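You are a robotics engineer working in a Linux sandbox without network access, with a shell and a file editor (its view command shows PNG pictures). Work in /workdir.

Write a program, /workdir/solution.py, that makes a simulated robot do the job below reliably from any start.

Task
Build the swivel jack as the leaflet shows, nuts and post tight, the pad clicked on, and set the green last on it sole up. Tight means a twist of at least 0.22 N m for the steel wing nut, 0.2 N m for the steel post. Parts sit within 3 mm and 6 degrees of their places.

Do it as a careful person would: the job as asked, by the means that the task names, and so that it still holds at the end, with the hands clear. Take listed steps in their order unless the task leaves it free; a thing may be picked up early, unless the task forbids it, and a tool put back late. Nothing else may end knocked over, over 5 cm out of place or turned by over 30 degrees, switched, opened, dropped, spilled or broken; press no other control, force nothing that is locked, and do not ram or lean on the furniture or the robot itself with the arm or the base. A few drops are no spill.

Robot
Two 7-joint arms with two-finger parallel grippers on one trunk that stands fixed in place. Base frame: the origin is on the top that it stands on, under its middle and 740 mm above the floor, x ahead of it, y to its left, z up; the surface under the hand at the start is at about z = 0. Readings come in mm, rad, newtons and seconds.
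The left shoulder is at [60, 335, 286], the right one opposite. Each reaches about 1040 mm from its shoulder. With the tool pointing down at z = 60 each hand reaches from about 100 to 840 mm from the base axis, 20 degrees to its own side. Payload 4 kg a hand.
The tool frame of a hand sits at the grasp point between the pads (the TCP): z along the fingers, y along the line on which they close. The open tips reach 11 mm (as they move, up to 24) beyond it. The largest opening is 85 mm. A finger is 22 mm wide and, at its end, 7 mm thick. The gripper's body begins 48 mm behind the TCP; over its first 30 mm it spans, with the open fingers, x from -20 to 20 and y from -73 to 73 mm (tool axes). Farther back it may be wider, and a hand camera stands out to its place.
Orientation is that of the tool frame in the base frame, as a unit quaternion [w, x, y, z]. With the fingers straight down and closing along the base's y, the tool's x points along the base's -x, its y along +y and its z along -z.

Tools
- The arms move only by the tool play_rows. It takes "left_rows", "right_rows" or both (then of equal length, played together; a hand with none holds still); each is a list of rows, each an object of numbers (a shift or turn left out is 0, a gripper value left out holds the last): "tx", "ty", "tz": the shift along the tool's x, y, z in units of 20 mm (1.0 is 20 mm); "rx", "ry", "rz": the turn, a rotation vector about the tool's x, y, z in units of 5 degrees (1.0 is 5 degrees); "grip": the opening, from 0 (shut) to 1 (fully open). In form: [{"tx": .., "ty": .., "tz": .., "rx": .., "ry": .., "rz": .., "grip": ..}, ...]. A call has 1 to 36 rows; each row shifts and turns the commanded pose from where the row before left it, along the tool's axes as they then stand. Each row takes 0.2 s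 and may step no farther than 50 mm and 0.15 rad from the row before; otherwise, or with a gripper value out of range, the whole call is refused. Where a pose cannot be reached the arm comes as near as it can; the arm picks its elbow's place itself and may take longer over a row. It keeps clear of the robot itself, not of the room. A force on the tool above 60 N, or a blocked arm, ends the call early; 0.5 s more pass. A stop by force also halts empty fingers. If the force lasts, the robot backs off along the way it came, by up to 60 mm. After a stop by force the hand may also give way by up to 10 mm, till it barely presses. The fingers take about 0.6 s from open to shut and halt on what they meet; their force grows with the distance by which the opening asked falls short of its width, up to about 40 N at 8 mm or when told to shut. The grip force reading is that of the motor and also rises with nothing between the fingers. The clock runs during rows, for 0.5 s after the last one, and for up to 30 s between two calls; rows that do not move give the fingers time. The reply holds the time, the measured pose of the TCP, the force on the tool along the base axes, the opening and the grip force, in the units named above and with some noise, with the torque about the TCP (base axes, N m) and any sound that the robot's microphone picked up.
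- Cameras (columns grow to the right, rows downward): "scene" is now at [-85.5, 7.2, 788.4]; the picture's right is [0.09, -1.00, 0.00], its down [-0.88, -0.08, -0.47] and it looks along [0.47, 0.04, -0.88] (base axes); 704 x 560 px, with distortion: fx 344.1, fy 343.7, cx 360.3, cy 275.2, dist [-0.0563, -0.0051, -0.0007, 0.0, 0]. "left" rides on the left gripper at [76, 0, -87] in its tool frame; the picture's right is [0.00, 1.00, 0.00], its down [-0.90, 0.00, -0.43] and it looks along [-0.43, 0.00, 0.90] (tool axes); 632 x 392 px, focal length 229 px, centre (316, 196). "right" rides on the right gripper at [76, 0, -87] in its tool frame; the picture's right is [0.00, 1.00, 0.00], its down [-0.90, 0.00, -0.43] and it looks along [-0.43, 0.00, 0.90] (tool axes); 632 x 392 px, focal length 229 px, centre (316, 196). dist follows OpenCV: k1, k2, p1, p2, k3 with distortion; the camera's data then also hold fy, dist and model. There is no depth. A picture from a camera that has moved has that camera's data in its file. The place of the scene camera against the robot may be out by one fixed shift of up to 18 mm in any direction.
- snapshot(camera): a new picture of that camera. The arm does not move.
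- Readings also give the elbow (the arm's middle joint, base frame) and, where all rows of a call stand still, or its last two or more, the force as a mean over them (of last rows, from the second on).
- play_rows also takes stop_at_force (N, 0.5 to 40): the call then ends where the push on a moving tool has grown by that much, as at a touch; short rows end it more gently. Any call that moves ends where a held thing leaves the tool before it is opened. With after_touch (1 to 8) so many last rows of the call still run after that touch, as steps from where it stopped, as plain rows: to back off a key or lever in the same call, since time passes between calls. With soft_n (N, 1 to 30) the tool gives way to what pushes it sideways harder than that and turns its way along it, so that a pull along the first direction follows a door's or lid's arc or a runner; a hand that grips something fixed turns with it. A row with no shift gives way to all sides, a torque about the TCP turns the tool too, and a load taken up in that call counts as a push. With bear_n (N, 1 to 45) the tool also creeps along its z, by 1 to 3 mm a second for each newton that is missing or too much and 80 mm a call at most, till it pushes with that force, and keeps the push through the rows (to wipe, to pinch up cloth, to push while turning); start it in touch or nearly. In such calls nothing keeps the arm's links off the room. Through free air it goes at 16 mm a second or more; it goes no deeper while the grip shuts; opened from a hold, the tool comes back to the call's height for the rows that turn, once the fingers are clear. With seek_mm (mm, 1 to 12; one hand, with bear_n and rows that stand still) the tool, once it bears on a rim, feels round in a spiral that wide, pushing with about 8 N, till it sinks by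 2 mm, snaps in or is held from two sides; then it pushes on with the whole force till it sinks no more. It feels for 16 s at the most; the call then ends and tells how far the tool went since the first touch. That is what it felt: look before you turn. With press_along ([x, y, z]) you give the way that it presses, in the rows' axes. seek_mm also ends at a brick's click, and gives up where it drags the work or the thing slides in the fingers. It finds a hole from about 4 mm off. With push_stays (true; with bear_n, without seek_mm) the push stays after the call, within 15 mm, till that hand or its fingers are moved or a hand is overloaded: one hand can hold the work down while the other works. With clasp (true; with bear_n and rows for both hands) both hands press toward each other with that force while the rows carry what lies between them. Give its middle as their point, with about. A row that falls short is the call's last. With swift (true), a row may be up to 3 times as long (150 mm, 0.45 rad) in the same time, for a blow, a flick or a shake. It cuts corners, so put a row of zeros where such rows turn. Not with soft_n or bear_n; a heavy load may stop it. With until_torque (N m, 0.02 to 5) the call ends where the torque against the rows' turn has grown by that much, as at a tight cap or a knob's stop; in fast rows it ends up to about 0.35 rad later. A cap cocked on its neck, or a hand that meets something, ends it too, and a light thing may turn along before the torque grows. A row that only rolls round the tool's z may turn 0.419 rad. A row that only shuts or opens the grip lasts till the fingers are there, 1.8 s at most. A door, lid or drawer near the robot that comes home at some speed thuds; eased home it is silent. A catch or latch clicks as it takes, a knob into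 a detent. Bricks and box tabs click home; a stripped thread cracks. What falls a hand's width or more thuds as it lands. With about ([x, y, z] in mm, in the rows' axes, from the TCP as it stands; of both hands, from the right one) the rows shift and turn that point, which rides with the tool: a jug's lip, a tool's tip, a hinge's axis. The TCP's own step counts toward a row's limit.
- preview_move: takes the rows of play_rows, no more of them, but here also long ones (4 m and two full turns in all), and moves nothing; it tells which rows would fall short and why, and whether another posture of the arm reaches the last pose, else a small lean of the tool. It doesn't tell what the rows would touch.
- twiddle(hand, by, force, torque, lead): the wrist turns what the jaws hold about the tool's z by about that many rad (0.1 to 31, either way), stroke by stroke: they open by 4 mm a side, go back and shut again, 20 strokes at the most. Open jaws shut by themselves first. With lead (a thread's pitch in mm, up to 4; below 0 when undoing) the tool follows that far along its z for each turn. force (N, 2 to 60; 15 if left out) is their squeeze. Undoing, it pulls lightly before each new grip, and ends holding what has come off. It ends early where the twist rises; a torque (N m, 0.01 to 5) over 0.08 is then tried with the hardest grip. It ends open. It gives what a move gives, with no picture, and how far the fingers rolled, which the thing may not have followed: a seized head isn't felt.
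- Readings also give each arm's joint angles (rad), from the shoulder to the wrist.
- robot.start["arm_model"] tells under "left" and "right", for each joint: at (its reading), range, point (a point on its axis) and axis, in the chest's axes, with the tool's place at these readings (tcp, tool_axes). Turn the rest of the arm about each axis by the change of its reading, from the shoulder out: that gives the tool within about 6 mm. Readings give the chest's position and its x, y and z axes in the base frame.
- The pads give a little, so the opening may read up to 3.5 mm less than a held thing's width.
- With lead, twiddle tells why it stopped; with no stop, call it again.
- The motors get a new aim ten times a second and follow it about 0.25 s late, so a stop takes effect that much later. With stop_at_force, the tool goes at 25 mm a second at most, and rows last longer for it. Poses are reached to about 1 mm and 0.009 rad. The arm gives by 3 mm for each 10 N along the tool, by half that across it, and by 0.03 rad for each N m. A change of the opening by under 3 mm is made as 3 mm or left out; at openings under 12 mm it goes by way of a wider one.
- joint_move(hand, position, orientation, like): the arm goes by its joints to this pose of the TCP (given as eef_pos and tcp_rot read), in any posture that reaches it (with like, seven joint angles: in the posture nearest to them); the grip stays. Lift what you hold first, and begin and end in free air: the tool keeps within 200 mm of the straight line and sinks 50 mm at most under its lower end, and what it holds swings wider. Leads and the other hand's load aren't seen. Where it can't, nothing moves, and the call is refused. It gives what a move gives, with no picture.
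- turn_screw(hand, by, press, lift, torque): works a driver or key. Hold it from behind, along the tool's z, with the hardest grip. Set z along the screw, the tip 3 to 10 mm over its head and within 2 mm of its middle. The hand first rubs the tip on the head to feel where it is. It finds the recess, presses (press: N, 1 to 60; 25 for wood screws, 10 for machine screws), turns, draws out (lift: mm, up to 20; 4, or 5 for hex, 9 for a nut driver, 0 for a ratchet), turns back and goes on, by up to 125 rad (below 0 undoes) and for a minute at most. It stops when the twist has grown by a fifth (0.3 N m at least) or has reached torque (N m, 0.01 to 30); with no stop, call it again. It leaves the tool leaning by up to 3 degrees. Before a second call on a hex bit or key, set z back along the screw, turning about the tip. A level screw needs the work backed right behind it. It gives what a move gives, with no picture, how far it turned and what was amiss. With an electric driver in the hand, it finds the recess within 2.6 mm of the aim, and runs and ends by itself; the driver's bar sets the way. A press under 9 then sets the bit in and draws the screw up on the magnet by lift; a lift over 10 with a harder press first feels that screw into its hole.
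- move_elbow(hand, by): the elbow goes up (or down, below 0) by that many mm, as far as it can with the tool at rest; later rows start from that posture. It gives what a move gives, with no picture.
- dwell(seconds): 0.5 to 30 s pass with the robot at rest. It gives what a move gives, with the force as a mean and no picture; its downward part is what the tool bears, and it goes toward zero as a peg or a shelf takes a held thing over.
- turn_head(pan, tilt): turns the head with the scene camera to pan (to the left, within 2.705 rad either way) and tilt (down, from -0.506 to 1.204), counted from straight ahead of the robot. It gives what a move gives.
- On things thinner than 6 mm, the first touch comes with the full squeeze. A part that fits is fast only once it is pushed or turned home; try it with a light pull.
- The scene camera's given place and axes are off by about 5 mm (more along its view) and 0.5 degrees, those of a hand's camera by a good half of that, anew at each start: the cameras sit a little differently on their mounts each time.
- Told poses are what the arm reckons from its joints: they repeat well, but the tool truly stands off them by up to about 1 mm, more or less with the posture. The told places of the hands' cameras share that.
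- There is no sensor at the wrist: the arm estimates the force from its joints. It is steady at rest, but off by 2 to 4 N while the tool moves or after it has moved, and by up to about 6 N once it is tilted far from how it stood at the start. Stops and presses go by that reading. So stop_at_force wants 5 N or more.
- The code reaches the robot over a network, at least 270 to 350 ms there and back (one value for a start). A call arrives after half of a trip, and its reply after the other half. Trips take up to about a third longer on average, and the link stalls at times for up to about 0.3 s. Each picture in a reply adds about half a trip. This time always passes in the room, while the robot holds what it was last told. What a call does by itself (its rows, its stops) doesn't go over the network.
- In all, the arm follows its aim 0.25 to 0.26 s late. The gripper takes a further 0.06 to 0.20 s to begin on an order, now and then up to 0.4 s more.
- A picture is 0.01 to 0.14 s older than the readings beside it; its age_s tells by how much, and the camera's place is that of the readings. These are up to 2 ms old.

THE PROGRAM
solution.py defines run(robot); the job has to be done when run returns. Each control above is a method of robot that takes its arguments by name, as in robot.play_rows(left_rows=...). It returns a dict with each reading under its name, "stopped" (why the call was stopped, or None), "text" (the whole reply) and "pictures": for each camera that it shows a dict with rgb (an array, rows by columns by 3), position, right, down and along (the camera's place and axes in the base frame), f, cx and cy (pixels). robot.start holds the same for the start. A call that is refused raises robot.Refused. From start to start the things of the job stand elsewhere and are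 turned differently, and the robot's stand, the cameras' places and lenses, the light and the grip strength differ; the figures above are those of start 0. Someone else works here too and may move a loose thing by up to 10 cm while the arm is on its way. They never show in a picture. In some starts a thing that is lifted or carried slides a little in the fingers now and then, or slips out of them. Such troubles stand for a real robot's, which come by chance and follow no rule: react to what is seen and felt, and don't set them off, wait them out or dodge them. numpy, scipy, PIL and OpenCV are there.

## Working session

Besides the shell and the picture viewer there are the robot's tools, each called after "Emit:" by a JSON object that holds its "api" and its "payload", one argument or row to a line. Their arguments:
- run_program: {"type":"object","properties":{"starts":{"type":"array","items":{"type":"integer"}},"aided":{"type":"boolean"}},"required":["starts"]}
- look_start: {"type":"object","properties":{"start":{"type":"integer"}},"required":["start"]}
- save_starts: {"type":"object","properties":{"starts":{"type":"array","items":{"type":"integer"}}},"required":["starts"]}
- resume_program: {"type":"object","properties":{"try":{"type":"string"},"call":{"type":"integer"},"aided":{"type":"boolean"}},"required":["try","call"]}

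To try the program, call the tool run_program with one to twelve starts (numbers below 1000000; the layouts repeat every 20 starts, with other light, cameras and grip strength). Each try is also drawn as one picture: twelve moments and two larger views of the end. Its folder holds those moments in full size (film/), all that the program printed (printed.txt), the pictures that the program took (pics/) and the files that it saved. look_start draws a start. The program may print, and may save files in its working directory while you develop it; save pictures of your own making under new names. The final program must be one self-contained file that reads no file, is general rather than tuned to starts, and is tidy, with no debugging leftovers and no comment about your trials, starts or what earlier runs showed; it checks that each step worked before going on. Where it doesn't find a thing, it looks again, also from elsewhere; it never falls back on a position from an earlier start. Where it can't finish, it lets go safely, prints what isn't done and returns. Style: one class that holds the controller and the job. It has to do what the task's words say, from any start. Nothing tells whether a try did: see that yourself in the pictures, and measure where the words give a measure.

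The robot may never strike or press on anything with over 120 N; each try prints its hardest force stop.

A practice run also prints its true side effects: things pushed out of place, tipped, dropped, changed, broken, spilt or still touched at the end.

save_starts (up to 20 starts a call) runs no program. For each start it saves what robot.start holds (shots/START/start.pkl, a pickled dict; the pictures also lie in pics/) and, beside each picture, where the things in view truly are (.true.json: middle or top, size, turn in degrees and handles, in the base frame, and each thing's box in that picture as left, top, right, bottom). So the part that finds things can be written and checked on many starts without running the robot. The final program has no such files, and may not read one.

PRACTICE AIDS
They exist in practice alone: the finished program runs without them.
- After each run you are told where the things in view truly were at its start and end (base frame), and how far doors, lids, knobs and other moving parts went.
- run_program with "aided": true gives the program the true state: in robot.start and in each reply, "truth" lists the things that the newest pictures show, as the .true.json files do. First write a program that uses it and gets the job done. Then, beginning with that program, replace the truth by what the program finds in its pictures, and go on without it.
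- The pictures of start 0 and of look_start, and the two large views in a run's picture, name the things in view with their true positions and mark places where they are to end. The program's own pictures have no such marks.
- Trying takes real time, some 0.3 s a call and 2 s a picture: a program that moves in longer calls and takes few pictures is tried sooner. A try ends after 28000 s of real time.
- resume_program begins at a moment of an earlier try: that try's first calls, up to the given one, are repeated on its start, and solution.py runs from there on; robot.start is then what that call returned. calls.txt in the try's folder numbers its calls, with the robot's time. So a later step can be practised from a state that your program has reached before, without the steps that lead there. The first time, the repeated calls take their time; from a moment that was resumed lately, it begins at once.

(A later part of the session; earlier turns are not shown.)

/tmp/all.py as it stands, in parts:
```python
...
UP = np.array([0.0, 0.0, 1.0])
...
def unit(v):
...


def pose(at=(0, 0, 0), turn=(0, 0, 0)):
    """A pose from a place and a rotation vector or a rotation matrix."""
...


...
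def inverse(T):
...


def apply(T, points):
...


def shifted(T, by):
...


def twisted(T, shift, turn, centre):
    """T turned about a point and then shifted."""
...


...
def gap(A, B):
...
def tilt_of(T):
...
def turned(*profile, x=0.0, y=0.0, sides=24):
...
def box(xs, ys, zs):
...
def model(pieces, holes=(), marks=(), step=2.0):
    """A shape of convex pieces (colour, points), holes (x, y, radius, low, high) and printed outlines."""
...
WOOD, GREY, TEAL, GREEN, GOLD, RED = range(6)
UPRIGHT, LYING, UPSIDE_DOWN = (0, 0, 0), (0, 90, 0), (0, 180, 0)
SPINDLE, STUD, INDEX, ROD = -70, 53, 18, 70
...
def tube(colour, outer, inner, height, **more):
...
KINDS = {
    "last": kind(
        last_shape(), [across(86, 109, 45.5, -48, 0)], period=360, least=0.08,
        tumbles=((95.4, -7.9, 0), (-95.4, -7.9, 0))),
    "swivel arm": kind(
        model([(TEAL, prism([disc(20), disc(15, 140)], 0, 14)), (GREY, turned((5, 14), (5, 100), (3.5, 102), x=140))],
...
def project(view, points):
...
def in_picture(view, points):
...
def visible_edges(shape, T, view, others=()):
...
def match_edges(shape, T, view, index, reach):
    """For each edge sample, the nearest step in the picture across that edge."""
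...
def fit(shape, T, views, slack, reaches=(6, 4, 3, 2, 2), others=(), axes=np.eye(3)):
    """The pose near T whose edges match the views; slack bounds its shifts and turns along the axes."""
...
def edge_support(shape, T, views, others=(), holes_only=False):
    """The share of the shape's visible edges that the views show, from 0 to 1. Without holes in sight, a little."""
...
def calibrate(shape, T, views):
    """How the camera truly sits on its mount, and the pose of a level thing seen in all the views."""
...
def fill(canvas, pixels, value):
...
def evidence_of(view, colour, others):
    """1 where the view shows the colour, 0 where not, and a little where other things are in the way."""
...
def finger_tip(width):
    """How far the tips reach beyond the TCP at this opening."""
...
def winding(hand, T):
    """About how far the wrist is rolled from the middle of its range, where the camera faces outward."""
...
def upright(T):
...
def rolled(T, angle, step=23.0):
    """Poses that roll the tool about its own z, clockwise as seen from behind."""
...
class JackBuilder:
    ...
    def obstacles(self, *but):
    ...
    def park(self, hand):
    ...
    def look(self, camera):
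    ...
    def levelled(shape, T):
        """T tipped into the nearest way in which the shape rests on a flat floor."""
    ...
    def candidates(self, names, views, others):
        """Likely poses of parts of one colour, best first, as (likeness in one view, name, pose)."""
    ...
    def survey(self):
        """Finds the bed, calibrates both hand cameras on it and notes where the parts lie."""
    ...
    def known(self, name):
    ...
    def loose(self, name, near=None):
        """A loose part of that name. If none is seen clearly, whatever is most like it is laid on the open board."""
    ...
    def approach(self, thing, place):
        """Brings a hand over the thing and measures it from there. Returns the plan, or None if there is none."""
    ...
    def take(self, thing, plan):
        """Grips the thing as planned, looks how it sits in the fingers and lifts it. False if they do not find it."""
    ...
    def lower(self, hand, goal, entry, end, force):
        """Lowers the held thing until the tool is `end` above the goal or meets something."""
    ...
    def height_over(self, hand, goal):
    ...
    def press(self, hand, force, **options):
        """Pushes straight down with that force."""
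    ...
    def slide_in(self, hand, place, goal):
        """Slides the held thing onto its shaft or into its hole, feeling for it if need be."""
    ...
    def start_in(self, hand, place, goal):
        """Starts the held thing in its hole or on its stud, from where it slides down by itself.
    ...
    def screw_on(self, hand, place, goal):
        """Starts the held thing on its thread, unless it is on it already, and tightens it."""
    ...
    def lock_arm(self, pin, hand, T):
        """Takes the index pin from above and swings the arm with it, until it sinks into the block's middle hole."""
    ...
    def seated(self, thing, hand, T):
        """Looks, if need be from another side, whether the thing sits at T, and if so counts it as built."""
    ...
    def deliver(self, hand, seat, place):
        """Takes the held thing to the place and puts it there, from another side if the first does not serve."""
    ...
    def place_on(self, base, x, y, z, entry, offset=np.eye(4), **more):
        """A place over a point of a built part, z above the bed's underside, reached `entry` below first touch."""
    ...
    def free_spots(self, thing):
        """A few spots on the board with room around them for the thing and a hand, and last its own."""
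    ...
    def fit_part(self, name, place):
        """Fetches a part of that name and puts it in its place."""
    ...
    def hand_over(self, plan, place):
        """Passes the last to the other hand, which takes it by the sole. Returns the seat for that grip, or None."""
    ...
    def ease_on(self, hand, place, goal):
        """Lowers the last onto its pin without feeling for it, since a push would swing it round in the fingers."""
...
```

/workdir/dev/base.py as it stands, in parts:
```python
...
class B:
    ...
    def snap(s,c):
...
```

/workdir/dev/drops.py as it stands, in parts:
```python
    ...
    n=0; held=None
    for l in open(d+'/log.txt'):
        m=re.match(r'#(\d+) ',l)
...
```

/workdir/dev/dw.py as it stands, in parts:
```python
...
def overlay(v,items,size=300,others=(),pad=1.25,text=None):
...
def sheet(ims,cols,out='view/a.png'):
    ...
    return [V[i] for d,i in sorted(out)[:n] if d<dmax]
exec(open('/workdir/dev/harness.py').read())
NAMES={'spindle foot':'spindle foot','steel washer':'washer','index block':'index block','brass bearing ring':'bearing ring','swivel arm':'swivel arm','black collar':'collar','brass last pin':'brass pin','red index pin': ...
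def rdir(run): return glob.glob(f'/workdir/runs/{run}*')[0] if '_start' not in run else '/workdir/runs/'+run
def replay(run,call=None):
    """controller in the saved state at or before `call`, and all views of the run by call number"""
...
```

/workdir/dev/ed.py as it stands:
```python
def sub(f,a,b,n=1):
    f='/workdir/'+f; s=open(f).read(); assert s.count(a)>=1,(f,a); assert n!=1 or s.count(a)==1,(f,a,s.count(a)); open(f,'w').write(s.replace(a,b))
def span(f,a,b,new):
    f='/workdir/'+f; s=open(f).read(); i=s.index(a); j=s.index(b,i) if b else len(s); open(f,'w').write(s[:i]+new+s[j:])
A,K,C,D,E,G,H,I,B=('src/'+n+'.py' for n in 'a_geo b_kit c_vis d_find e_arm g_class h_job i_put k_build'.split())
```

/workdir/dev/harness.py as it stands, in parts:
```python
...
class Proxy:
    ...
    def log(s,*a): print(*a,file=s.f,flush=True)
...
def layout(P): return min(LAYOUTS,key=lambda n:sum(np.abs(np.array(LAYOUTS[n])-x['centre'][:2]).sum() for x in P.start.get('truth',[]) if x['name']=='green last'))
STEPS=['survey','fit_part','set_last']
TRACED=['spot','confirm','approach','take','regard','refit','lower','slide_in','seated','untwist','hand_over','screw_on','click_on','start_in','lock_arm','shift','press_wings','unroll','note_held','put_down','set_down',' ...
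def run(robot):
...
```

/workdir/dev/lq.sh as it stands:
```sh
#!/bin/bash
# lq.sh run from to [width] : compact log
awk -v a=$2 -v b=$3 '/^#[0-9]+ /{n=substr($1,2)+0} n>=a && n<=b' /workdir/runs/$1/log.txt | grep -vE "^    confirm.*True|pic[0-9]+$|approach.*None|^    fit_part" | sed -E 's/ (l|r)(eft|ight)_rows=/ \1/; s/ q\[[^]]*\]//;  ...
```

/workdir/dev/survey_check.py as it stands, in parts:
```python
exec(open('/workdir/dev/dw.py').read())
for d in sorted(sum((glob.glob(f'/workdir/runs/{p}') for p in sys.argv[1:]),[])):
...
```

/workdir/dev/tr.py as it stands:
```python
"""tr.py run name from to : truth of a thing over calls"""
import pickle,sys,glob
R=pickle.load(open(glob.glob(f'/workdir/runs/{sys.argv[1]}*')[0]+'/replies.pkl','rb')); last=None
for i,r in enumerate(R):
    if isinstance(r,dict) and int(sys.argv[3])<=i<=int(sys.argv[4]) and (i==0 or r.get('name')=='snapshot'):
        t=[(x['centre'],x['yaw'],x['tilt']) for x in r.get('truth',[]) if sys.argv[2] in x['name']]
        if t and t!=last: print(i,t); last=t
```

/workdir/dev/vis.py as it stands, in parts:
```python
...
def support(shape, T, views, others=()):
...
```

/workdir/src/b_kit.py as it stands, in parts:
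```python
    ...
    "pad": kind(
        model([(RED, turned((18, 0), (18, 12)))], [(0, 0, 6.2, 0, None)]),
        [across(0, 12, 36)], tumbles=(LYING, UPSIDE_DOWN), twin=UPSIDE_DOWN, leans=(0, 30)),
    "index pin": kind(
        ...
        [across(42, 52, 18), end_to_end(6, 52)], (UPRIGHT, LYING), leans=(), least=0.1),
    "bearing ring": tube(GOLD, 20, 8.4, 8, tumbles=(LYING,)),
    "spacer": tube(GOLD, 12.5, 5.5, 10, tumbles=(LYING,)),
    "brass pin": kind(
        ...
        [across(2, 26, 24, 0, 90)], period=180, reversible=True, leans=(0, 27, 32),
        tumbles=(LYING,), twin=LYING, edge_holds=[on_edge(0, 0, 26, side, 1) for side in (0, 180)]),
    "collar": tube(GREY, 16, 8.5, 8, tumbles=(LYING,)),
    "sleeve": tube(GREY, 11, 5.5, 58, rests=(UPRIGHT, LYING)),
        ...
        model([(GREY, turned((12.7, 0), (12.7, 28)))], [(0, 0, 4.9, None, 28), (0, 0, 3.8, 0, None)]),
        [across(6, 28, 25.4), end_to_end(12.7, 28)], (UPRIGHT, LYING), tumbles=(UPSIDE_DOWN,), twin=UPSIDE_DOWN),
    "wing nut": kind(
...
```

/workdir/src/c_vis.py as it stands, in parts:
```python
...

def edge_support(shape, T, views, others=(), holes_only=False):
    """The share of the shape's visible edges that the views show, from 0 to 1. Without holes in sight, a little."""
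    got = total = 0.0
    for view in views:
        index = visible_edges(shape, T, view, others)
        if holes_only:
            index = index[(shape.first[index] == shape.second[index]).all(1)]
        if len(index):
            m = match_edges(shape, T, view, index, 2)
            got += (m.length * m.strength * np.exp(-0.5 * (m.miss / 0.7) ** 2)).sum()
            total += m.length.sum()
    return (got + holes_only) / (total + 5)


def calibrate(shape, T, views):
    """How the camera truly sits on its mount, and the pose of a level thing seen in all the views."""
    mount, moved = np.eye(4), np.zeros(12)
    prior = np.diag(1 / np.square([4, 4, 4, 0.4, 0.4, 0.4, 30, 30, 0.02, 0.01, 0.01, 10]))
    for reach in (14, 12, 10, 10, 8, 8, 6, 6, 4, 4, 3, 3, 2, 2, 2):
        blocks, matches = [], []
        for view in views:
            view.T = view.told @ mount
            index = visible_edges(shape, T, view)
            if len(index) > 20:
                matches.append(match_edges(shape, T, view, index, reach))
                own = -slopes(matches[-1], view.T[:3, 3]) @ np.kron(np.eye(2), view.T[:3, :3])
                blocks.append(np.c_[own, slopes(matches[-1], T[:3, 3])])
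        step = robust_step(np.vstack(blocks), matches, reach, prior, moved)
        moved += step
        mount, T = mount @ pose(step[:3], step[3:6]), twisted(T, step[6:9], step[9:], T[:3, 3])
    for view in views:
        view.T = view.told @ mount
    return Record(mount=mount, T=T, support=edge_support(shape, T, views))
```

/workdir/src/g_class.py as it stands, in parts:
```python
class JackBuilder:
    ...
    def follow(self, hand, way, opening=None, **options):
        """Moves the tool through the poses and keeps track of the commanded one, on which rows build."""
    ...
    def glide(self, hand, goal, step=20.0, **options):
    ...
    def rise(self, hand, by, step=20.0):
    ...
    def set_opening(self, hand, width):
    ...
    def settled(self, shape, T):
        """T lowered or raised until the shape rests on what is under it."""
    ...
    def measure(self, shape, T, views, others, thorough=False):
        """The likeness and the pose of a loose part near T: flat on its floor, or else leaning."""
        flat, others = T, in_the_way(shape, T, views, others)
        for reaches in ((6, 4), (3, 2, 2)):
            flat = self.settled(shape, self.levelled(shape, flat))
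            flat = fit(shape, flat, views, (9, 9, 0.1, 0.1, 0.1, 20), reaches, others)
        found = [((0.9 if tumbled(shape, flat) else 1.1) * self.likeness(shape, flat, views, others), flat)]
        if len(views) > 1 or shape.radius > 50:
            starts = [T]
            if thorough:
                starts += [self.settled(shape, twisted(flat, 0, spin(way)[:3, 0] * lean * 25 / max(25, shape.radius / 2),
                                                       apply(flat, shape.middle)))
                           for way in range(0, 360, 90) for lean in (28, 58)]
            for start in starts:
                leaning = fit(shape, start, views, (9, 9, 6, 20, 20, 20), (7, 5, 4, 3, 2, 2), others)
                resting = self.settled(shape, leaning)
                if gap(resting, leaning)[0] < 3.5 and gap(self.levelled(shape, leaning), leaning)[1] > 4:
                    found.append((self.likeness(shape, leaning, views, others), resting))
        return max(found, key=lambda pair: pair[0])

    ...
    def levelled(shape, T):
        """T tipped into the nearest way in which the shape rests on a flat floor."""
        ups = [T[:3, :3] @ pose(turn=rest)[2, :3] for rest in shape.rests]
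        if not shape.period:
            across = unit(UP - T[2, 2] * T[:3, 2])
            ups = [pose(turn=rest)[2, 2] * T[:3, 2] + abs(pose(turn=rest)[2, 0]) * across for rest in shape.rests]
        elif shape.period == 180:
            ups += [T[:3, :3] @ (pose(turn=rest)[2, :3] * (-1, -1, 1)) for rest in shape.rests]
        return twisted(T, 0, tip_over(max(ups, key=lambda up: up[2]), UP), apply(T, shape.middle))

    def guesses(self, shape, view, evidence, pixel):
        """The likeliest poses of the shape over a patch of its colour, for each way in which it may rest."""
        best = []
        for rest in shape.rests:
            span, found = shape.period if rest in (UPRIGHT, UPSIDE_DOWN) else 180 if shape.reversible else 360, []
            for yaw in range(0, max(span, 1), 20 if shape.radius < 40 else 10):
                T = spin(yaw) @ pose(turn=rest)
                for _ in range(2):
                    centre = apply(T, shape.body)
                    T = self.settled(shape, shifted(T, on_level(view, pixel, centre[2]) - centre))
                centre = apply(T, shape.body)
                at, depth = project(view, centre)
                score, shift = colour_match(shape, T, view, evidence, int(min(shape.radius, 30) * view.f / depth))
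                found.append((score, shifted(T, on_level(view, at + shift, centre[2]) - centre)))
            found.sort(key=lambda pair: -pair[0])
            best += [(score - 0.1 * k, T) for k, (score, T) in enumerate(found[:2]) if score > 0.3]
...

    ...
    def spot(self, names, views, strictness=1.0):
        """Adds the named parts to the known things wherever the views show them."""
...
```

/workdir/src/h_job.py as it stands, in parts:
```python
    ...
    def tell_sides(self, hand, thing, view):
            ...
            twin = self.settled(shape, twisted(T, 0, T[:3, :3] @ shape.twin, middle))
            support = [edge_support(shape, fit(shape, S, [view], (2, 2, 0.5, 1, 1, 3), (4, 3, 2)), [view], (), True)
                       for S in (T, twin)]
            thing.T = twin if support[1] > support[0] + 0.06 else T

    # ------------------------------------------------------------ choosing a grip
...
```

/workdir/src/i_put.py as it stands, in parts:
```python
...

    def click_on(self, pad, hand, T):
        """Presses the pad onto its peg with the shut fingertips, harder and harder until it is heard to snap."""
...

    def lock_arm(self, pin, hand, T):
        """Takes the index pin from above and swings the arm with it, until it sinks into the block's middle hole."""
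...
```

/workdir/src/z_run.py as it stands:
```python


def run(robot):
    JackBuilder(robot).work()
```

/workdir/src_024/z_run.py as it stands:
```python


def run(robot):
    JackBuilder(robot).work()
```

```bash
cd /workdir; python3 - <<'E'
exec(open('/workdir/dev/ed.py').read())
sub(K,'''        model([(RED, turned((18, 0), (18, 12)))], [(0, 0, 6.2, 0, None)]),
        [across(0, 12, 36)], tumbles=(LYING, UPSIDE_DOWN), twin=UPSIDE_DOWN, leans=(0, 30)),''','''        model([(RED, turned((16.7, 0), (17.6, 0.9), (17.6, 11.1), (16.7, 12)))], [(0, 0, 6.2, 0, None)]),
        [across(0, 12, 36)], tumbles=(LYING,), twin=UPSIDE_DOWN, leans=(0, 30)),''')
sub(K,'tube(GOLD, 20, 8.4, 8,','tube(GOLD, 19.6, 8.4, 8,'); sub(K,'tube(GOLD, 12.5, 5.5, 10,','tube(GOLD, 12.2, 5.5, 10,'); sub(K,'tube(GREY, 16, 8.5, 8,','tube(GREY, 15.7, 8.5, 8,')
sub(K,'        tumbles=(LYING,), twin=LYING, edge_holds','        twin=LYING, edge_holds')
sub(K,'(UPRIGHT, LYING), tumbles=(UPSIDE_DOWN,), twin=UPSIDE_DOWN)','(UPRIGHT, LYING), twin=UPSIDE_DOWN)')
sub(G,'''        ups = [T[:3, :3] @ pose(turn=rest)[2, :3] for rest in shape.rests]
        if not shape.period:
            across = unit(UP - T[2, 2] * T[:3, 2])
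            ups = [pose(turn=rest)[2, 2] * T[:3, 2] + abs(pose(turn=rest)[2, 0]) * across for rest in shape.rests]
        elif shape.period == 180:
            ups += [T[:3, :3] @ (pose(turn=rest)[2, :3] * (-1, -1, 1)) for rest in shape.rests]
''','''        own = [pose(turn=rest)[2, :3] for rest in (*shape.rests, shape.twin or UPRIGHT)] + [-UP] * shape.reversible
        ups = [T[:3, :3] @ up for up in own]
        if not shape.period:
            ups = [up[2] * T[:3, 2] + abs(up[0]) * unit(UP - T[2, 2] * T[:3, 2]) for up in own]
        elif shape.period == 180:
            ups += [T[:3, :3] @ (up * (-1, -1, 1)) for up in own]
''')
sub(G,"shape.period if rest in (UPRIGHT, UPSIDE_DOWN) else","shape.period if rest in (UPRIGHT, UPSIDE_DOWN) else")
span(C,'def edge_support(','def calibrate(','''def edge_support(shape, T, views, others=(), holes_only=False):
    """The share of the shape's visible edges that the views show, from 0 to 1. With no hole facing them, a little."""
    got = total = 0.0
    for view in views:
        index = visible_edges(shape, T, view, others)
        if holes_only:
            facing = (unit(apply(inverse(T), view.T[:3, 3]) - shape.points) * shape.first).sum(1) > 0.35
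            index = index[(facing & (shape.first == shape.second).all(1))[index]]
        if len(index):
            m = match_edges(shape, T, view, index, 2)
            got += (m.length * m.strength * np.exp(-0.5 * (m.miss / 0.7) ** 2)).sum()
            total += m.length.sum()
    return (got + holes_only) / (total + 5)


''')
sub(H,'''            support = [edge_support(shape, fit(shape, S, [view], (2, 2, 0.5, 1, 1, 3), (4, 3, 2)), [view], (), True)
                       for S in (T, twin)]
            thing.T = twin if support[1] > support[0] + 0.06 else T
''','''            fits = [[fit(shape, S @ pose((0, y, 0)), [view], (2, 2, 0.5, 1, 1, 3), (4, 3, 2)) for y in (0, -4, 4)]
                    for S in (T, twin)]
            own, other = (max(edge_support(shape, S, [view], (), True) for S in poses) for poses in fits)
            thing.T = twin if other > own + 0.06 else T
''')
span(I,'    def click_on(self','    def lock_arm(self','''    def line_up(self, hand, T):
        """Squeezes the pad together with the equally wide saddle under it from two sides, which centres it."""
        at = pose(apply(T, (0, 0, finger_tip(36) - 3)), upright(self.aimed[hand])[:3, :3])
        self.set_opening(hand, 62)
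        if not self.glide(hand, at, 5, stop_at_force=9):
            for turn in (0, np.copysign(90, winding(hand, at))):
                self.follow(hand, rolled(at, turn))
                self.set_opening(hand, 0)
                self.set_opening(hand, 62)
        self.rise(hand, 45)

    def click_on(self, pad, hand, T):
        """Presses the pad onto its peg with the shut fingertips, harder and harder until it is heard to snap."""
        height = 0
        for again in (False, True, True):
            if self.snapped:
                break
            if again:
                self.line_up(hand, T)
            top = pose(apply(T, (0, 0, 12 + finger_tip(0))), upright(self.aimed[hand])[:3, :3])
            self.set_opening(hand, 0)
            self.lower(hand, top, 9, -4, 7)
            height = self.height_over(hand, top)
            for force in (15, 28, 45) if abs(height) < 2.5 else ():
                if not self.snapped:
                    self.press(hand, force)
                if not self.snapped and force == 45:
                    self.rise(hand, -2.5, 1)
            self.glide(hand, shifted(top, 50 * UP), 15)
            self.set_opening(hand, 50)
        return abs(height) < 2.5 and self.seated(pad, hand, T)

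''')
s=open('/workdir/dev/harness.py').read().replace(",'tell_sides']",",'tell_sides','line_up']"); open('/workdir/dev/harness.py','w').write(s)
E
sed -n '/def levelled/,/def candidates/p' src/g_class.py | head -16
cat > /tmp/t4.py <<'E'
exec(open('/workdir/dev/dw.py').read())
import re
for run in sys.argv[1:]:
    L=open(rdir(run)+'/log.txt').read().split('\n'); n=0; c=[]
    for l in L:
        m=re.match(r'#(\d+) ',l)
        if m: n=int(m.group(1))
        m=re.match(r'\s+confirm <(index block) \[([^\]]*)\]',l)
        if m: c.append((n,m.group(1),np.array(m.group(2).split(),float)))
    J,V=replay(run,40); out=[]
    for n,name,p in c[:9]:
        S=KINDS[name]; v=V[n]
        J.things=[t for t in J.things if t.name!=name]; J.spot([name],[v]); t=J.known(name)
        if not t: out.append('none'); continue
        T=t.T; mid=apply(T,S.middle); tw=J.settled(S,twisted(T,0,T[:3,:3]@S.twin,mid))
        sc=[max(edge_support(S,fit(S,X@pose((0,y,0)),[v],(2,2,.5,1,1,3),(4,3,2)),[v],(),True) for y in (0,-4,4)) for X in (T,tw)]
        # what a top without holes would give
        v2=Record(**vars(v)); m=np.zeros(v.free.shape,np.uint8); fill(m,project(v,apply(T,box((-7,7),(-46,46),(26 if T[2,2]>0 else 0,))))[0],1)
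        rgb=cv2.inpaint(v.rgb,m,3,cv2.INPAINT_TELEA).astype('f4')+np.random.randn(*v.rgb.shape)*2*m[...,None]; v2.tones=cv2.GaussianBlur(np.sqrt(rgb.clip(0).astype('f4')/255),(0,0),.6)
        s0=max(edge_support(S,fit(S,T@pose((0,y,0)),[v2],(2,2,.5,1,1,3),(4,3,2)),[v2],(),True) for y in (0,-4,4))
        out.append(f"s{t.score:.2f} t{tilt_of(T):.0f} {sc[0]:.2f}/{sc[1]:.2f}/{s0:.2f}")
    print(run,' | '.join(out))
E
python3 /tmp/t4.py 027_start72 027_start97 027_start74 027_start78 024_start47 024_start43 024_start40
```

```text
    def levelled(shape, T):
        """T tipped into the nearest way in which the shape rests on a flat floor."""
        own = [pose(turn=rest)[2, :3] for rest in (*shape.rests, shape.twin or UPRIGHT)] + [-UP] * shape.reversible
        ups = [T[:3, :3] @ up for up in own]
        if not shape.period:
            ups = [up[2] * T[:3, 2] + abs(up[0]) * unit(UP - T[2, 2] * T[:3, 2]) for up in own]
        elif shape.period == 180:
            ups += [T[:3, :3] @ (up * (-1, -1, 1)) for up in own]
        return twisted(T, 0, tip_over(max(ups, key=lambda up: up[2]), UP), apply(T, shape.middle))

    def guesses(self, shape, view, evidence, pixel):
        """The likeliest poses of the shape over a patch of its colour, for each way in which it may rest."""
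        best = []
        for rest in shape.rests:
            span, found = shape.period if rest in (UPRIGHT, UPSIDE_DOWN) else 180 if shape.reversible else 360, []
            for yaw in range(0, max(span, 1), 20 if shape.radius < 40 else 10):
027_start72 s0.46 t86 0.20/0.39/0.20 | s0.29 t7 0.27/0.20/0.06 | s0.50 t86 0.20/0.32/0.20 | s0.51 t5 0.38/0.20/0.03 | s0.25 t13 0.24/0.20/0.04 | s0.37 t0 0.51/0.20/0.03 | s0.38 t0 0.52/0.20/0.03 | s0.55 t85 0.20/0.14/0.20 | s0.32 t0 0.47/0.20/0.02
027_start97 s0.29 t9 0.21/0.20/0.04 | s0.29 t22 0.21/0.20/0.05 | s0.38 t0 0.52/0.20/0.03 | s0.41 t0 0.54/0.20/0.02 | s0.37 t0 0.46/0.20/0.02 | s0.36 t0 0.45/0.20/0.03 | s0.38 t0 0.47/0.20/0.03 | s0.37 t0 0.49/0.20/0.03 | s0.37 t0 0.51/0.20/0.03
027_start74 s0.40 t11 0.30/0.20/0.03 | s0.50 t10 0.37/0.20/0.02 | s0.50 t9 0.44/0.20/0.02
027_start78 s0.52 t0 0.69/0.20/0.03 | s0.57 t0 0.69/0.20/0.04 | s0.55 t0 0.58/0.20/0.02 | s0.53 t0 0.72/0.20/0.02
024_start47 s0.40 t11 0.78/0.20/0.02 | none
024_start43 s0.37 t8 0.63/0.20/0.05
024_start40 s0.42 t0 0.69/0.20/0.03
```

```bash
cd /workdir; python3 - <<'E'
exec(open('/workdir/dev/ed.py').read())
sub(C,'(got + holes_only) / (total + 5)','(got + 0.5 * holes_only) / (total + 5)')
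sub(H,'other > own + 0.06','other > 1.2 * own')
sub(G,'''                resting = self.settled(shape, leaning)
                if gap(resting, leaning)[0] < 3.5 and gap(self.levelled(shape, leaning), leaning)[1] > 4:
''','''                resting, level = self.settled(shape, leaning), self.levelled(shape, leaning)
                turned_over = shape.twin and gap(level, flat)[1] > 60
                if gap(resting, leaning)[0] < 3.5 and gap(level, leaning)[1] > 4 and not turned_over:
''')
E
python3 /tmp/t4.py 027_start72 027_start97 027_start74
cat > dev/s_pad.py <<'E'
def script(J,P):
    """saddle on the loose arm; pad set off-centre; block on its side"""
    n=layout(P); P.log("layout",n); J.survey()
    def true(name):
        J.look('scene'); r=P.rec[-1].get('truth',[]); P.log('TRUE',[(x['name'],x['centre'],x['yaw'],x['tilt']) for x in r if x['name'].endswith(name)])
    def mess(name,turn,drop):
        t=J.loose(name); S=t.shape
        seats=[J.settled(S,pose(s,(0,0,yaw))@pose(turn=turn)@pose(-S.middle)) for s in J.free_spots(t) for yaw in range(0,360,30)]
        place=J.place(seats.copy,keyed=360,drop=drop,slant=90,fix=J.set_down); plan=J.approach(t,place)
        if not plan or not J.take(t,plan): P.log('===== MESS FAILED',name); return
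        J.deliver(plan.hand,plan.seat,place); J.park(plan.hand); true(name); P.log('===== messed',name,P.n)
    mess('index block',(0,62 if n%2 else -62,0),14)
    bed=J.bed
    J.fit_part("index block", J.place_on(bed, INDEX, 0, 10, 12, keyed=180))
    foot = J.fit_part("spindle foot", J.place_on(bed, SPINDLE, 0, 10, 24, keyed=180))
    J.fit_part("bearing ring", J.place_on(foot, 0, 0, 28, 39))
    arm = J.fit_part("swivel arm", J.place_on(foot, 0, 0, 36, 31, keyed=360))
    J.fit_part("index pin", J.place_on(arm, INDEX - SPINDLE, 0, 20, 30, drop=20, fix=J.start_in, finish=J.lock_arm))
    for name, z in (("sleeve", 50), ("spacer", 108), ("spacer", 118), ("saddle", 128)):
        saddle = J.fit_part(name, J.place_on(arm, ROD - SPINDLE, 0, z, 138 - z))
    off=[(3.5,0),(-2,3),(3,-4)][n%3]
    def bad(hand,place,goal): return J.slide_in(hand,place,shifted(goal,(*off,5)))
    J.fit_part("pad", J.place_on(saddle, 0, 0, 144, 6, fine=True, fix=bad, finish=J.click_on)); true('pad'); true('saddle'); print('snapped',J.snapped)
E
python3 dev/mk.py dev/s_pad.py
```

```text
027_start72 s0.30 t8 0.18/0.10/0.07 | s0.29 t7 0.26/0.10/0.05 | s0.30 t6 0.10/0.10/0.08 | s0.51 t5 0.38/0.10/0.02 | s0.25 t13 0.24/0.10/0.04 | s0.37 t0 0.51/0.10/0.02 | s0.38 t0 0.52/0.10/0.02 | s0.32 t8 0.19/0.10/0.06 | s0.32 t0 0.46/0.10/0.02
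027_start97 s0.29 t9 0.21/0.10/0.04 | s0.29 t22 0.21/0.10/0.04 | s0.38 t0 0.51/0.10/0.03 | s0.41 t0 0.53/0.10/0.02 | s0.37 t0 0.46/0.10/0.02 | s0.36 t0 0.45/0.10/0.02 | s0.38 t0 0.47/0.10/0.03 | s0.37 t0 0.49/0.10/0.03 | s0.37 t0 0.51/0.10/0.02
027_start74 s0.40 t11 0.30/0.10/0.02 | s0.50 t10 0.37/0.10/0.02 | s0.50 t9 0.44/0.10/0.02
```

Emit:
{"api": "run_program", "payload": {
  "starts": [72,70,75],
  "aided": true
}}

```text
start 72: the program ran to its end; ended at 924 s after 538 calls; force stops 0; side effects: none; picture: runs/028_start72/film.png
truly, at the start (base frame, mm): spindle foot middle [333.0, 550.0, 36.0], turned -87.0 degrees; steel washer middle [273.0, 485.0, 22.0], turned -90.0 degrees; steel washer middle [323.0, 485.0, 22.0], turned -90.0 degrees; index block middle [226.0, 412.0, 25.0], turned -103.0 degrees; brass bearing ring middle [117.0, -191.0, 4.0], turned 8.0 degrees; swivel arm middle [436.0, 112.0, 63.0], turned 82.0 degrees; black collar middle [323.0, -272.0, 16.0], turned -90.0 degrees; brass last pin middle [488.0, -77.0, 33.0], turned -90.0 degrees; red index pin middle [418.0, -236.0, 21.0], turned 46.0 degrees; long toe sleeve middle [474.0, -239.0, 41.0], turned 88.0 degrees; yellow spacer middle [367.0, -122.0, 17.0], turned -76.0 degrees; yellow spacer middle [355.0, -70.0, 17.0], turned 5.0 degrees; toe saddle middle [432.0, -166.0, 23.0], turned -17.0 degrees; green last middle [459.0, 377.0, 66.0], turned -90.0 degrees; steel wing nut middle [282.0, -41.0, 21.0], turned -172.0 degrees; steel wing nut middle [165.0, -4.0, 9.0], turned 125.0 degrees
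truly, at the end (base frame, mm): spindle foot middle [302.0, 182.0, 52.0], turned -90.0 degrees; steel washer middle [273.0, 485.0, 22.0], turned -90.0 degrees; steel washer middle [323.0, 485.0, 22.0], turned -90.0 degrees; index block middle [301.0, 94.0, 38.0], turned 90.0 degrees; brass bearing ring middle [302.0, 182.0, 46.0], turned 8.0 degrees; swivel arm middle [301.0, 95.0, 108.0], turned -90.0 degrees; black collar middle [323.0, -272.0, 16.0], turned -90.0 degrees; brass last pin middle [488.0, -77.0, 33.0], turned -90.0 degrees; red index pin middle [302.0, 88.0, 63.0], turned 33.0 degrees; long toe sleeve middle [294.0, 41.0, 83.0], turned 90.0 degrees; yellow spacer middle [539.0, 117.0, 17.0], turned 178.0 degrees; yellow spacer middle [540.0, 3.0, 14.0], turned 170.0 degrees; toe saddle middle [432.0, -166.0, 23.0], turned -17.0 degrees; green last middle [459.0, 377.0, 66.0], turned -90.0 degrees; steel wing nut middle [279.0, -41.0, 20.0], turned -172.0 degrees; steel wing nut middle [165.0, -4.0, 9.0], turned 125.0 degrees
ing, plan = self.fetch(name, place, near)
                  ~~~~~~~~~~^^^^^^^^^^^^^^^^^^^
  File "solution.py", line 2006, in fetch
    thing = self.loose(name, near)
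  File "solution.py", line 1209, in loose
    raise RuntimeError(f"the {name} was not found")
RuntimeError: the spacer was not found

start 70: the program ran to its end; ended at 587 s after 326 calls; force stops 0; side effects: none; picture: runs/028_start70/film.png
truly, at the start (base frame, mm): spindle foot middle [431.0, 462.0, 40.0], turned -90.0 degrees; index block middle [248.0, 503.0, 25.0], turned -90.0 degrees; brass bearing ring middle [193.0, -171.0, 16.0], turned -75.0 degrees; swivel arm middle [439.0, 288.0, 63.0], turned -91.0 degrees; black collar middle [325.0, -38.0, 16.0], turned 13.0 degrees; brass last pin middle [438.0, 23.0, 33.0], turned -90.0 degrees; red index pin middle [368.0, 89.0, 21.0], turned 104.0 degrees; long toe sleeve middle [397.0, -90.0, 41.0], turned -79.0 degrees; yellow spacer middle [341.0, -132.0, 17.0], turned -156.0 degrees; yellow spacer middle [112.0, 64.0, 5.0], turned -44.0 degrees; toe saddle middle [397.0, -193.0, 23.0], turned 38.0 degrees; green last middle [441.0, 604.0, 66.0], turned 24.0 degrees; steel wing nut middle [149.0, -28.0, 9.0], turned -108.0 degrees; steel wing nut middle [147.0, -78.0, 9.0], turned 35.0 degrees; steel post middle [251.0, 13.0, 26.0], turned 83.0 degrees; rubber toe pad middle [494.0, -94.0, 12.0], turned 116.0 degrees
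truly, at the end (base frame, mm): spindle foot middle [251.0, 283.0, 52.0], turned -90.0 degrees; steel washer middle [223.0, 585.0, 22.0], turned -90.0 degrees; steel washer middle [273.0, 585.0, 22.0], turned -90.0 degrees; index block middle [251.0, 195.0, 37.0], turned -90.0 degrees; swivel arm middle [252.0, 216.0, 101.0], turned -89.0 degrees; black collar middle [325.0, -38.0, 16.0], turned 13.0 degrees; brass last pin middle [438.0, 23.0, 33.0], turned -90.0 degrees; red index pin middle [252.0, 195.0, 60.0], turned 98.0 degrees; long toe sleeve middle [253.0, 144.0, 93.0], turned -31.0 degrees; yellow spacer middle [253.0, 143.0, 127.0], turned -155.0 degrees; yellow spacer middle [253.0, 143.0, 137.0], turned -43.0 degrees; toe saddle middle [253.0, 143.0, 153.0], turned 39.0 degrees; green last middle [441.0, 604.0, 66.0], turned 24.0 degrees; steel wing nut middle [149.0, -28.0, 9.0], turned -108.0 degrees; steel wing nut middle [147.0, -78.0, 9.0], turned 35.0 degrees; steel post middle [251.0, 13.0, 26.0], turned 83.0 degrees
snapped True

start 75: the program ran to its end; ended at 459 s after 277 calls; force stops 0; side effects: none; picture: runs/028_start75/film.png
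truly, at the start (base frame, mm): spindle foot middle [303.0, 308.0, 40.0], turned -90.0 degrees; steel washer middle [273.0, 485.0, 22.0], turned -90.0 degrees; steel washer middle [323.0, 485.0, 22.0], turned -90.0 degrees; index block middle [298.0, 403.0, 25.0], turned -90.0 degrees; brass bearing ring middle [240.0, -284.0, 16.0], turned -56.0 degrees; swivel arm middle [448.0, 115.0, 63.0], turned -90.0 degrees; black collar middle [332.0, -261.0, 16.0], turned -128.0 degrees; brass last pin middle [488.0, -77.0, 33.0], turned -90.0 degrees; red index pin middle [455.0, -158.0, 21.0], turned -94.0 degrees; long toe sleeve middle [452.0, -277.0, 41.0], turned -140.0 degrees; yellow spacer middle [139.0, -165.0, 5.0], turned 163.0 degrees; yellow spacer middle [329.0, -76.0, 17.0], turned 67.0 degrees; toe saddle middle [514.0, -241.0, 23.0], turned 95.0 degrees; green last middle [460.0, 497.0, 66.0], turned 80.0 degrees; steel wing nut middle [224.0, -175.0, 20.0], turned 74.0 degrees; steel wing nut middle [328.0, -193.0, 20.0], turned -96.0 degrees
truly, at the end (base frame, mm): spindle foot middle [302.0, 183.0, 52.0], turned -90.0 degrees; steel washer middle [273.0, 485.0, 22.0], turned -90.0 degrees; steel washer middle [323.0, 485.0, 22.0], turned -90.0 degrees; index block middle [301.0, 95.0, 37.0], turned -90.0 degrees; swivel arm middle [301.0, 116.0, 101.0], turned -90.0 degrees; black collar middle [332.0, -261.0, 16.0], turned -128.0 degrees; brass last pin middle [488.0, -77.0, 33.0], turned -90.0 degrees; red index pin middle [301.0, 95.0, 60.0], turned -174.0 degrees; long toe sleeve middle [302.0, 44.0, 93.0], turned -140.0 degrees; yellow spacer middle [302.0, 44.0, 137.0], turned 165.0 degrees; yellow spacer middle [302.0, 44.0, 127.0],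 turned 68.0 degrees; toe saddle middle [302.0, 44.0, 153.0], turned 102.0 degrees; green last middle [461.0, 497.0, 66.0], turned 80.0 degrees; steel wing nut middle [224.0, -175.0, 20.0], turned 74.0 degrees; steel wing nut middle [328.0, -193.0, 20.0], turned -96.0 degrees; steel post middle [181.0, 10.0, 14.0], turned 80.0 degrees
snapped True
```

```bash
cd /workdir; cat > dev/ev.sh <<'E'
#!/bin/bash
# ev.sh run-glob : notable events with call numbers
for d in /workdir/runs/$1; do echo "-- ${d##*/}"; awk '/^#[0-9]+ /{n=$1} /take .*False|put_down|^    shift|perch|rescue|tell_sides|line_up|seated.*False|screw_on.*False|slide_in.*False|start_in.*False|ease_on.*False|lock_arm.*False|hand_over.*-> None|sight_last False|find_bed_again|left the tool|blocked|thud|seek_mm|TRUE|MESS|REFUSED|Error/{ if ($1 ~ /^#/) {s=""; if (/left the tool/) s=s" DROP"; if (/thud/) s=s" thud"; if (/blocked/) s=s" BLOCKED"; if (/seek_mm/) s=s" seek"; printf "%s%s; ", n, s} else {l=$0; if ($1!="TRUE") gsub(/\[[^]]*\]/,"",l); gsub(/<plan[^>]*>/,"",l); gsub(/ -> None| \./,"",l); gsub(/ +/," ",l); printf "%s%s; ", n, substr(l,1,80)} }' $d/log.txt; echo; done
E
chmod +x dev/ev.sh; dev/ev.sh '028_*'; grep "=====" runs/028_start72/log.txt
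```

```text
-- 028_start70
#35===== MESS FAILED index block; #82 seek; #124 seek; #126 seek; #126 slide_in right -> False ; #315 line_up right ; #325TRUE []; #326TRUE [('toe saddle', [253.0, 143.0, 153.0], 39.0, 0)]; 
-- 028_start72
#66===== MESS FAILED index block; #196 seek; #217 seek; #234 thud; #239 seated <spacer s0.51> right -> False ; #242 perch right <spacer s0.51> ; #242 rescue right <spacer s0.51> -> False ; #253 take <spacer s0.53> -> False ; #275 seated <spacer s0.52> right -> False ; #278 perch right <spacer s0.52> ; #278 rescue right <spacer s0.52> -> False ; #334 seated <spacer s0.28> left -> False ; #337 perch left <spacer s0.28> ; #337 rescue left <spacer s0.28> -> False ; #401 seated <spacer s0.32> left -> False ; #404 perch left <spacer s0.32> ; #404 rescue left <spacer s0.32> -> False ; #538 raise RuntimeError(f"the {name} was not found"); #538RuntimeError: the spacer was not found; 
-- 028_start75
#34===== MESS FAILED index block; #44 DROP; #45 rescue left <index block s0.43> -> False ; #56 DROP; #58 take <index block s0.38> -> False ; #208 DROP; #210 take <saddle s0.36> -> False ; #267 line_up right ; #276TRUE []; #277TRUE [('toe saddle', [302.0, 44.0, 153.0], 102.0, 0)]; 
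===== survey  done at call 34 t 55.1
===== MESS FAILED index block
===== fit_part index block done at call 86 t 149.7
===== fit_part spindle foot done at call 102 t 178.8
===== fit_part bearing ring done at call 118 t 207.1
===== fit_part swivel arm done at call 135 t 238.5
===== fit_part index pin done at call 181 t 325.0
===== fit_part sleeve done at call 202 t 365.6
===== fit_part spacer done at call 220 t 399.8
```

View /workdir/runs/028_start72/film.png

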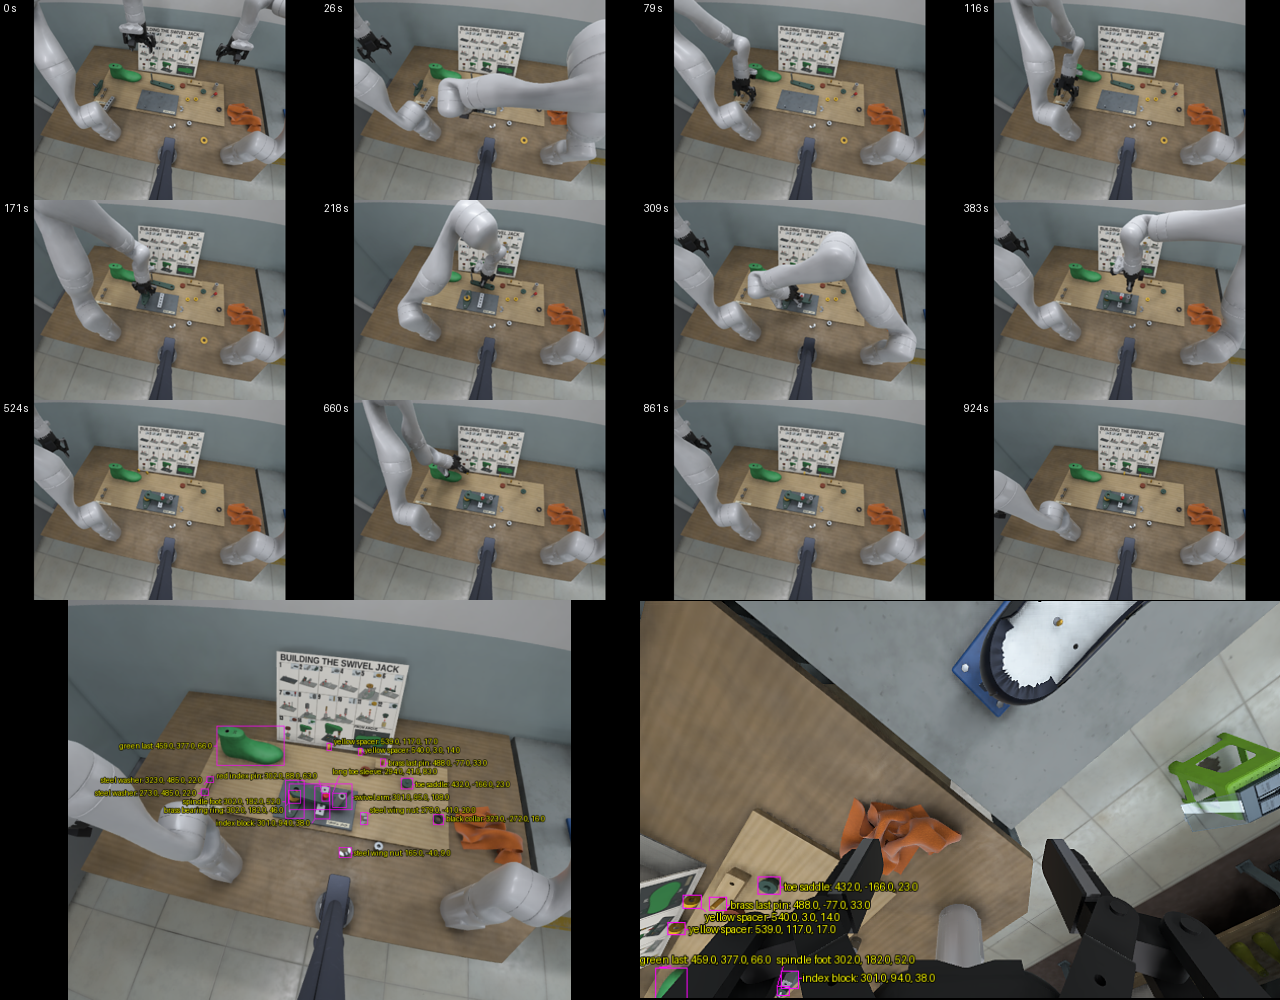

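```bash
cd /workdir; python3 dev/tr.py 028_start72 'swivel arm' 130 300 | head; dev/lq.sh 028_start72 190 202 170; dev/lq.sh 028_start72 214 220 170; cat > /tmp/t7.py <<'E'
exec(open('/workdir/dev/dw.py').read())
J,V=replay('028_start72',538); S=KINDS['spacer']; ims=[]
for P in ((539,117,17),(540,3,14)):
    c=sorted((np.linalg.norm(v.T[:3,3]-P),n) for n,v in V.items() if n>401 and in_picture(v,np.array([P],float)).all())
    for d,n in c[:8:2]:
        v=V[n]; ev=evidence_of(v,GOLD,J.obstacles()); v2=Record(**vars(v)); v2.rgb=(v.rgb*np.where(ev==np.float32(.3),.6,1)[...,None]).astype('u1')
        cs=J.candidates(['spacer'],[v],J.obstacles()); cs=[x for x in cs if np.linalg.norm(x[2][:3,3]-P)<40]
        ims.append(overlay(v2,[(S,cs[0][2] if cs else pose(P))],330,pad=4,text=f'{n} d{d:.0f} '+(f'{cs[0][0]:.2f}' if cs else '-')))
sheet(ims,4)
E
python3 /tmp/t7.py;  python3 dev/tr.py 028_start72 'spacer' 400 538 | tail -3
```

```text
130 [([302.0, 116.0, 167.0], -90.0, 0)]
135 [([302.0, 110.0, 105.0], -90.0, 8)]
181 [([302.0, 109.0, 105.0], -90.0, 8)]
199 [([301.0, 109.0, 105.0], -90.0, 8)]
220 [([301.0, 95.0, 108.0], -90.0, 17)]
#191 t344 r8 p[299.2,46.6,224.9] F[-2.5,-0.3,1.2] Mz0.19 w22.0 
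 regard sleeve still [0.3 -0. -0.4] turn -0.2 sup 0.55
 refit_bed [0.5 0.1 -0. ] yaw-0.00 sup0.54 True
 refit swivel arm [0.2 -0.1 0. ] sup0.30
#193 t346 r3 p[301.5,46.9,192.0] F[-2.2,0.3,0.4] Mz0.49 w22.0 
#194 t348 r23 sf=9 p[300.2,46.2,183.7] F[-2.4,-0.6,1.8] Mz0.28 w22.0 r9 FORCE
 lower h=82.8 of 88 off(tool) [-33.4 -0.5]
#195 t349 r1 p[300.6,46.2,185.3] F[-1.5,-0.4,0.2] Mz0.19 w22.0 
#196 t359 r3 bear_n=14 seek_mm=4 p[295.6,57.4,104.9] F[-2.8,0.8,1.0] Mz0.28 w22.0 the right tool went since the first touch: [-4.6,11.0,-78.4]
 slide_in right . [301. 46.6 100.9 113.9 114.4 -24. ] -> True 
#197 t361 r1 p[295.9,57.1,105.8] F[-3.2,0.6,0.6] Mz0.24 w30.8 
#198 t363 r7 p[295.6,56.8,239.1] F[-3.1,0.3,0.7] Mz0.06 w30.8 
 refit_bed [0.2 ] yaw-0.01 sup0.55 True
 refit sleeve [-0.1 0.1 -0. ] sup0.09
#201 t366 r6 p[301.7,-23.5,186.8] F[0.5,-0.5,1.8] Mz0.12 w84.7 
 refit_bed [-0.9 -0.4 -0.1] yaw0.03 sup0.51 True
 refit sleeve [0.1 0.1 0. ] sup0.14
 seated <sleeve [300.5 42. 63.9 0.2] s0.33> right [301.2 42.3 64. 0.1] -> True 
===== fit_part sleeve done at call 202 t 365.6
#214 t385 r3 p[300.5,42.6,179.7] F[-1.1,-0.9,2.1] Mz0.05 w24.1 
#215 t388 r12 sf=9 p[302.1,42.4,171.4] F[-0.4,-0.1,0.5] Mz-0.01 w24.1 r9 FORCE
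 lower h=23.9 of 30 off(tool) [0.3 1. ]
#216 t389 r1 p[302.1,42.3,173.7] F[-1.1,-1.1,0.1] Mz-0.06 w24.1 
#217 t396 r3 bear_n=14 seek_mm=4 p[302.0,37.1,139.8] F[-1.7,-2.5,6.7] Mz0.13 w24.1 the right tool went since the first touch: [0.5,-5.2,-30.2] r3 it sank and bears again,
 slide_in right . [301.1 42.3 147.5 -127.3 -126.9 -0.3] -> True 
#218 t398 r1 p[301.9,36.0,140.3] F[-0.9,-0.3,1.4] Mz0.22 w33.2 
#219 t400 r4 p[301.9,37.6,212.7] F[-0.8,-1.2,-0.1] Mz-0.06 w33.2 
 refit_bed [-0.1 ] yaw-0.03 sup0.55 True
 refit spacer [-0.1 -0.1 0. ] sup0.13
 seated <spacer [300.7 42.2 122. 0.1] s0.53> right [300.9 42.3 122. 0.2] -> True 
===== fit_part spacer done at call 220 t 399.8
401 [([539.0, 117.0, 17.0], 178.0, 91), ([540.0, 3.0, 14.0], 170.0, 88)]
```

View /workdir/view/a.png

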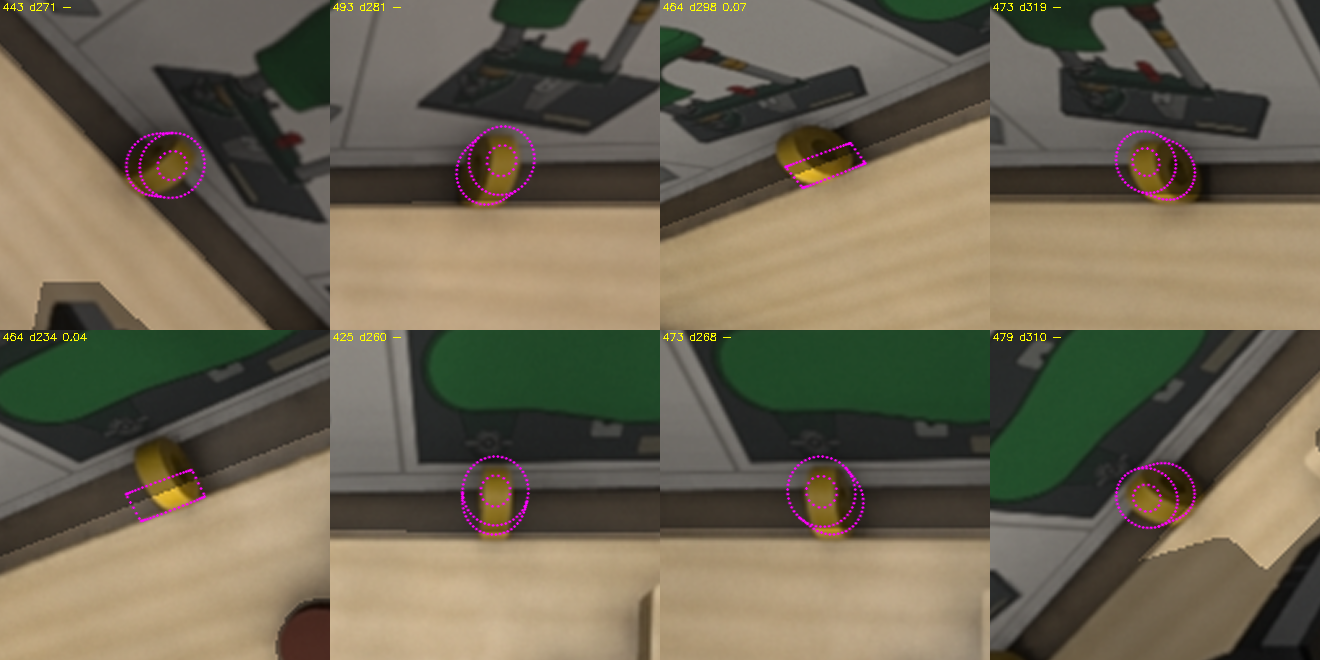

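```bash
cd /workdir; dev/lq.sh 028_start72 124 135 170; python3 dev/tr.py 028_start72 'index block' 66 300 | head;  python3 dev/tr.py 028_start72 'spindle foot' 100 300 | head -5; cat > /tmp/t7.py <<'E'
exec(open('/workdir/dev/dw.py').read())
J,V=replay('028_start72',135); ims=[]
for n in [k for k in V if k in (86,130,135) or 160<k<=202]:
    ims.append(overlay(V[n],[(t.shape,t.T) for t in J.things[::-1] if t.name in('swivel arm','index block') and (n>130 or t.name!='swivel arm')],400,pad=1.5))
sheet(ims[:8],4)
E
python3 /tmp/t7.py
```

```text
#124 t218 l1 p[435.0,107.1,38.7] F[-0.6,-0.2,-0.4] Mz-0.15 w36.0 
 held swivel arm w36.0 in_hand [10.7 0.3 -23. ] seems [-0. 0. -0.] turn 0.0
#126 t221 l8 sf=14 p[435.3,106.6,79.0] F[-0.8,0.5,-6.3] Mz-0.16 w36.0 
 take -> True 
#128 t229 l36 p[309.8,120.4,143.3] F[-0.3,0.4,-6.0] Mz-0.12 w36.0 
#129 t230 l2 p[301.6,121.3,143.5] F[0.4,-2.1,-7.2] Mz-0.1 w36.0 
 regard swivel arm SLID [0. -0.1 2.1] turn 0.5 sup 0.42
 refit_bed [0. -0. -0.1] yaw0.05 sup0.53 True
 refit spindle foot [0. 0. 0.] sup0.00
#131 t232 l3 p[301.6,120.8,111.8] F[0.7,-2.0,-6.9] Mz-0.14 w36.0 
#132 t236 l12 sf=9 p[301.6,121.5,83.6] F[-0.7,-1.5,-3.6] Mz-0.08 w36.0 r12 FORCE
 lower h=5.3 of 31 off(tool) [0.7 -0.2]
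 slide_in left . [301.4 121. 78.3 120.8 -121. 12.5] -> True 
#133 t237 l1 p[301.7,121.3,83.7] F[-0.1,-1.0,-0.4] Mz-0.12 w45.1 
#134 t238 l4 p[301.1,121.8,160.1] F[0.7,-0.5,0.3] Mz-0.17 w45.1 
 refit_bed [-0.2 -0.2 -0.1] yaw0.06 sup0.50 True
 refit swivel arm [0.2 0.1 0. ] sup0.18
 seated <swivel arm [301.2 182.3 49.9 -90. ] s0.40> left [301.3 182.4 50. -90.1] -> True 
===== fit_part swivel arm done at call 135 t 238.5
69 [([226.0, 412.0, 25.0], -103.0, 0)]
81 [([301.0, 94.0, 85.0], 90.0, 0)]
86 [([301.0, 95.0, 37.0], 90.0, 0)]
220 [([301.0, 94.0, 38.0], 90.0, 8)]
231 [([301.0, 94.0, 38.0], 90.0, 7)]
102 [([302.0, 183.0, 52.0], -90.0, 0)]
181 [([302.0, 182.0, 52.0], -90.0, 0)]
```

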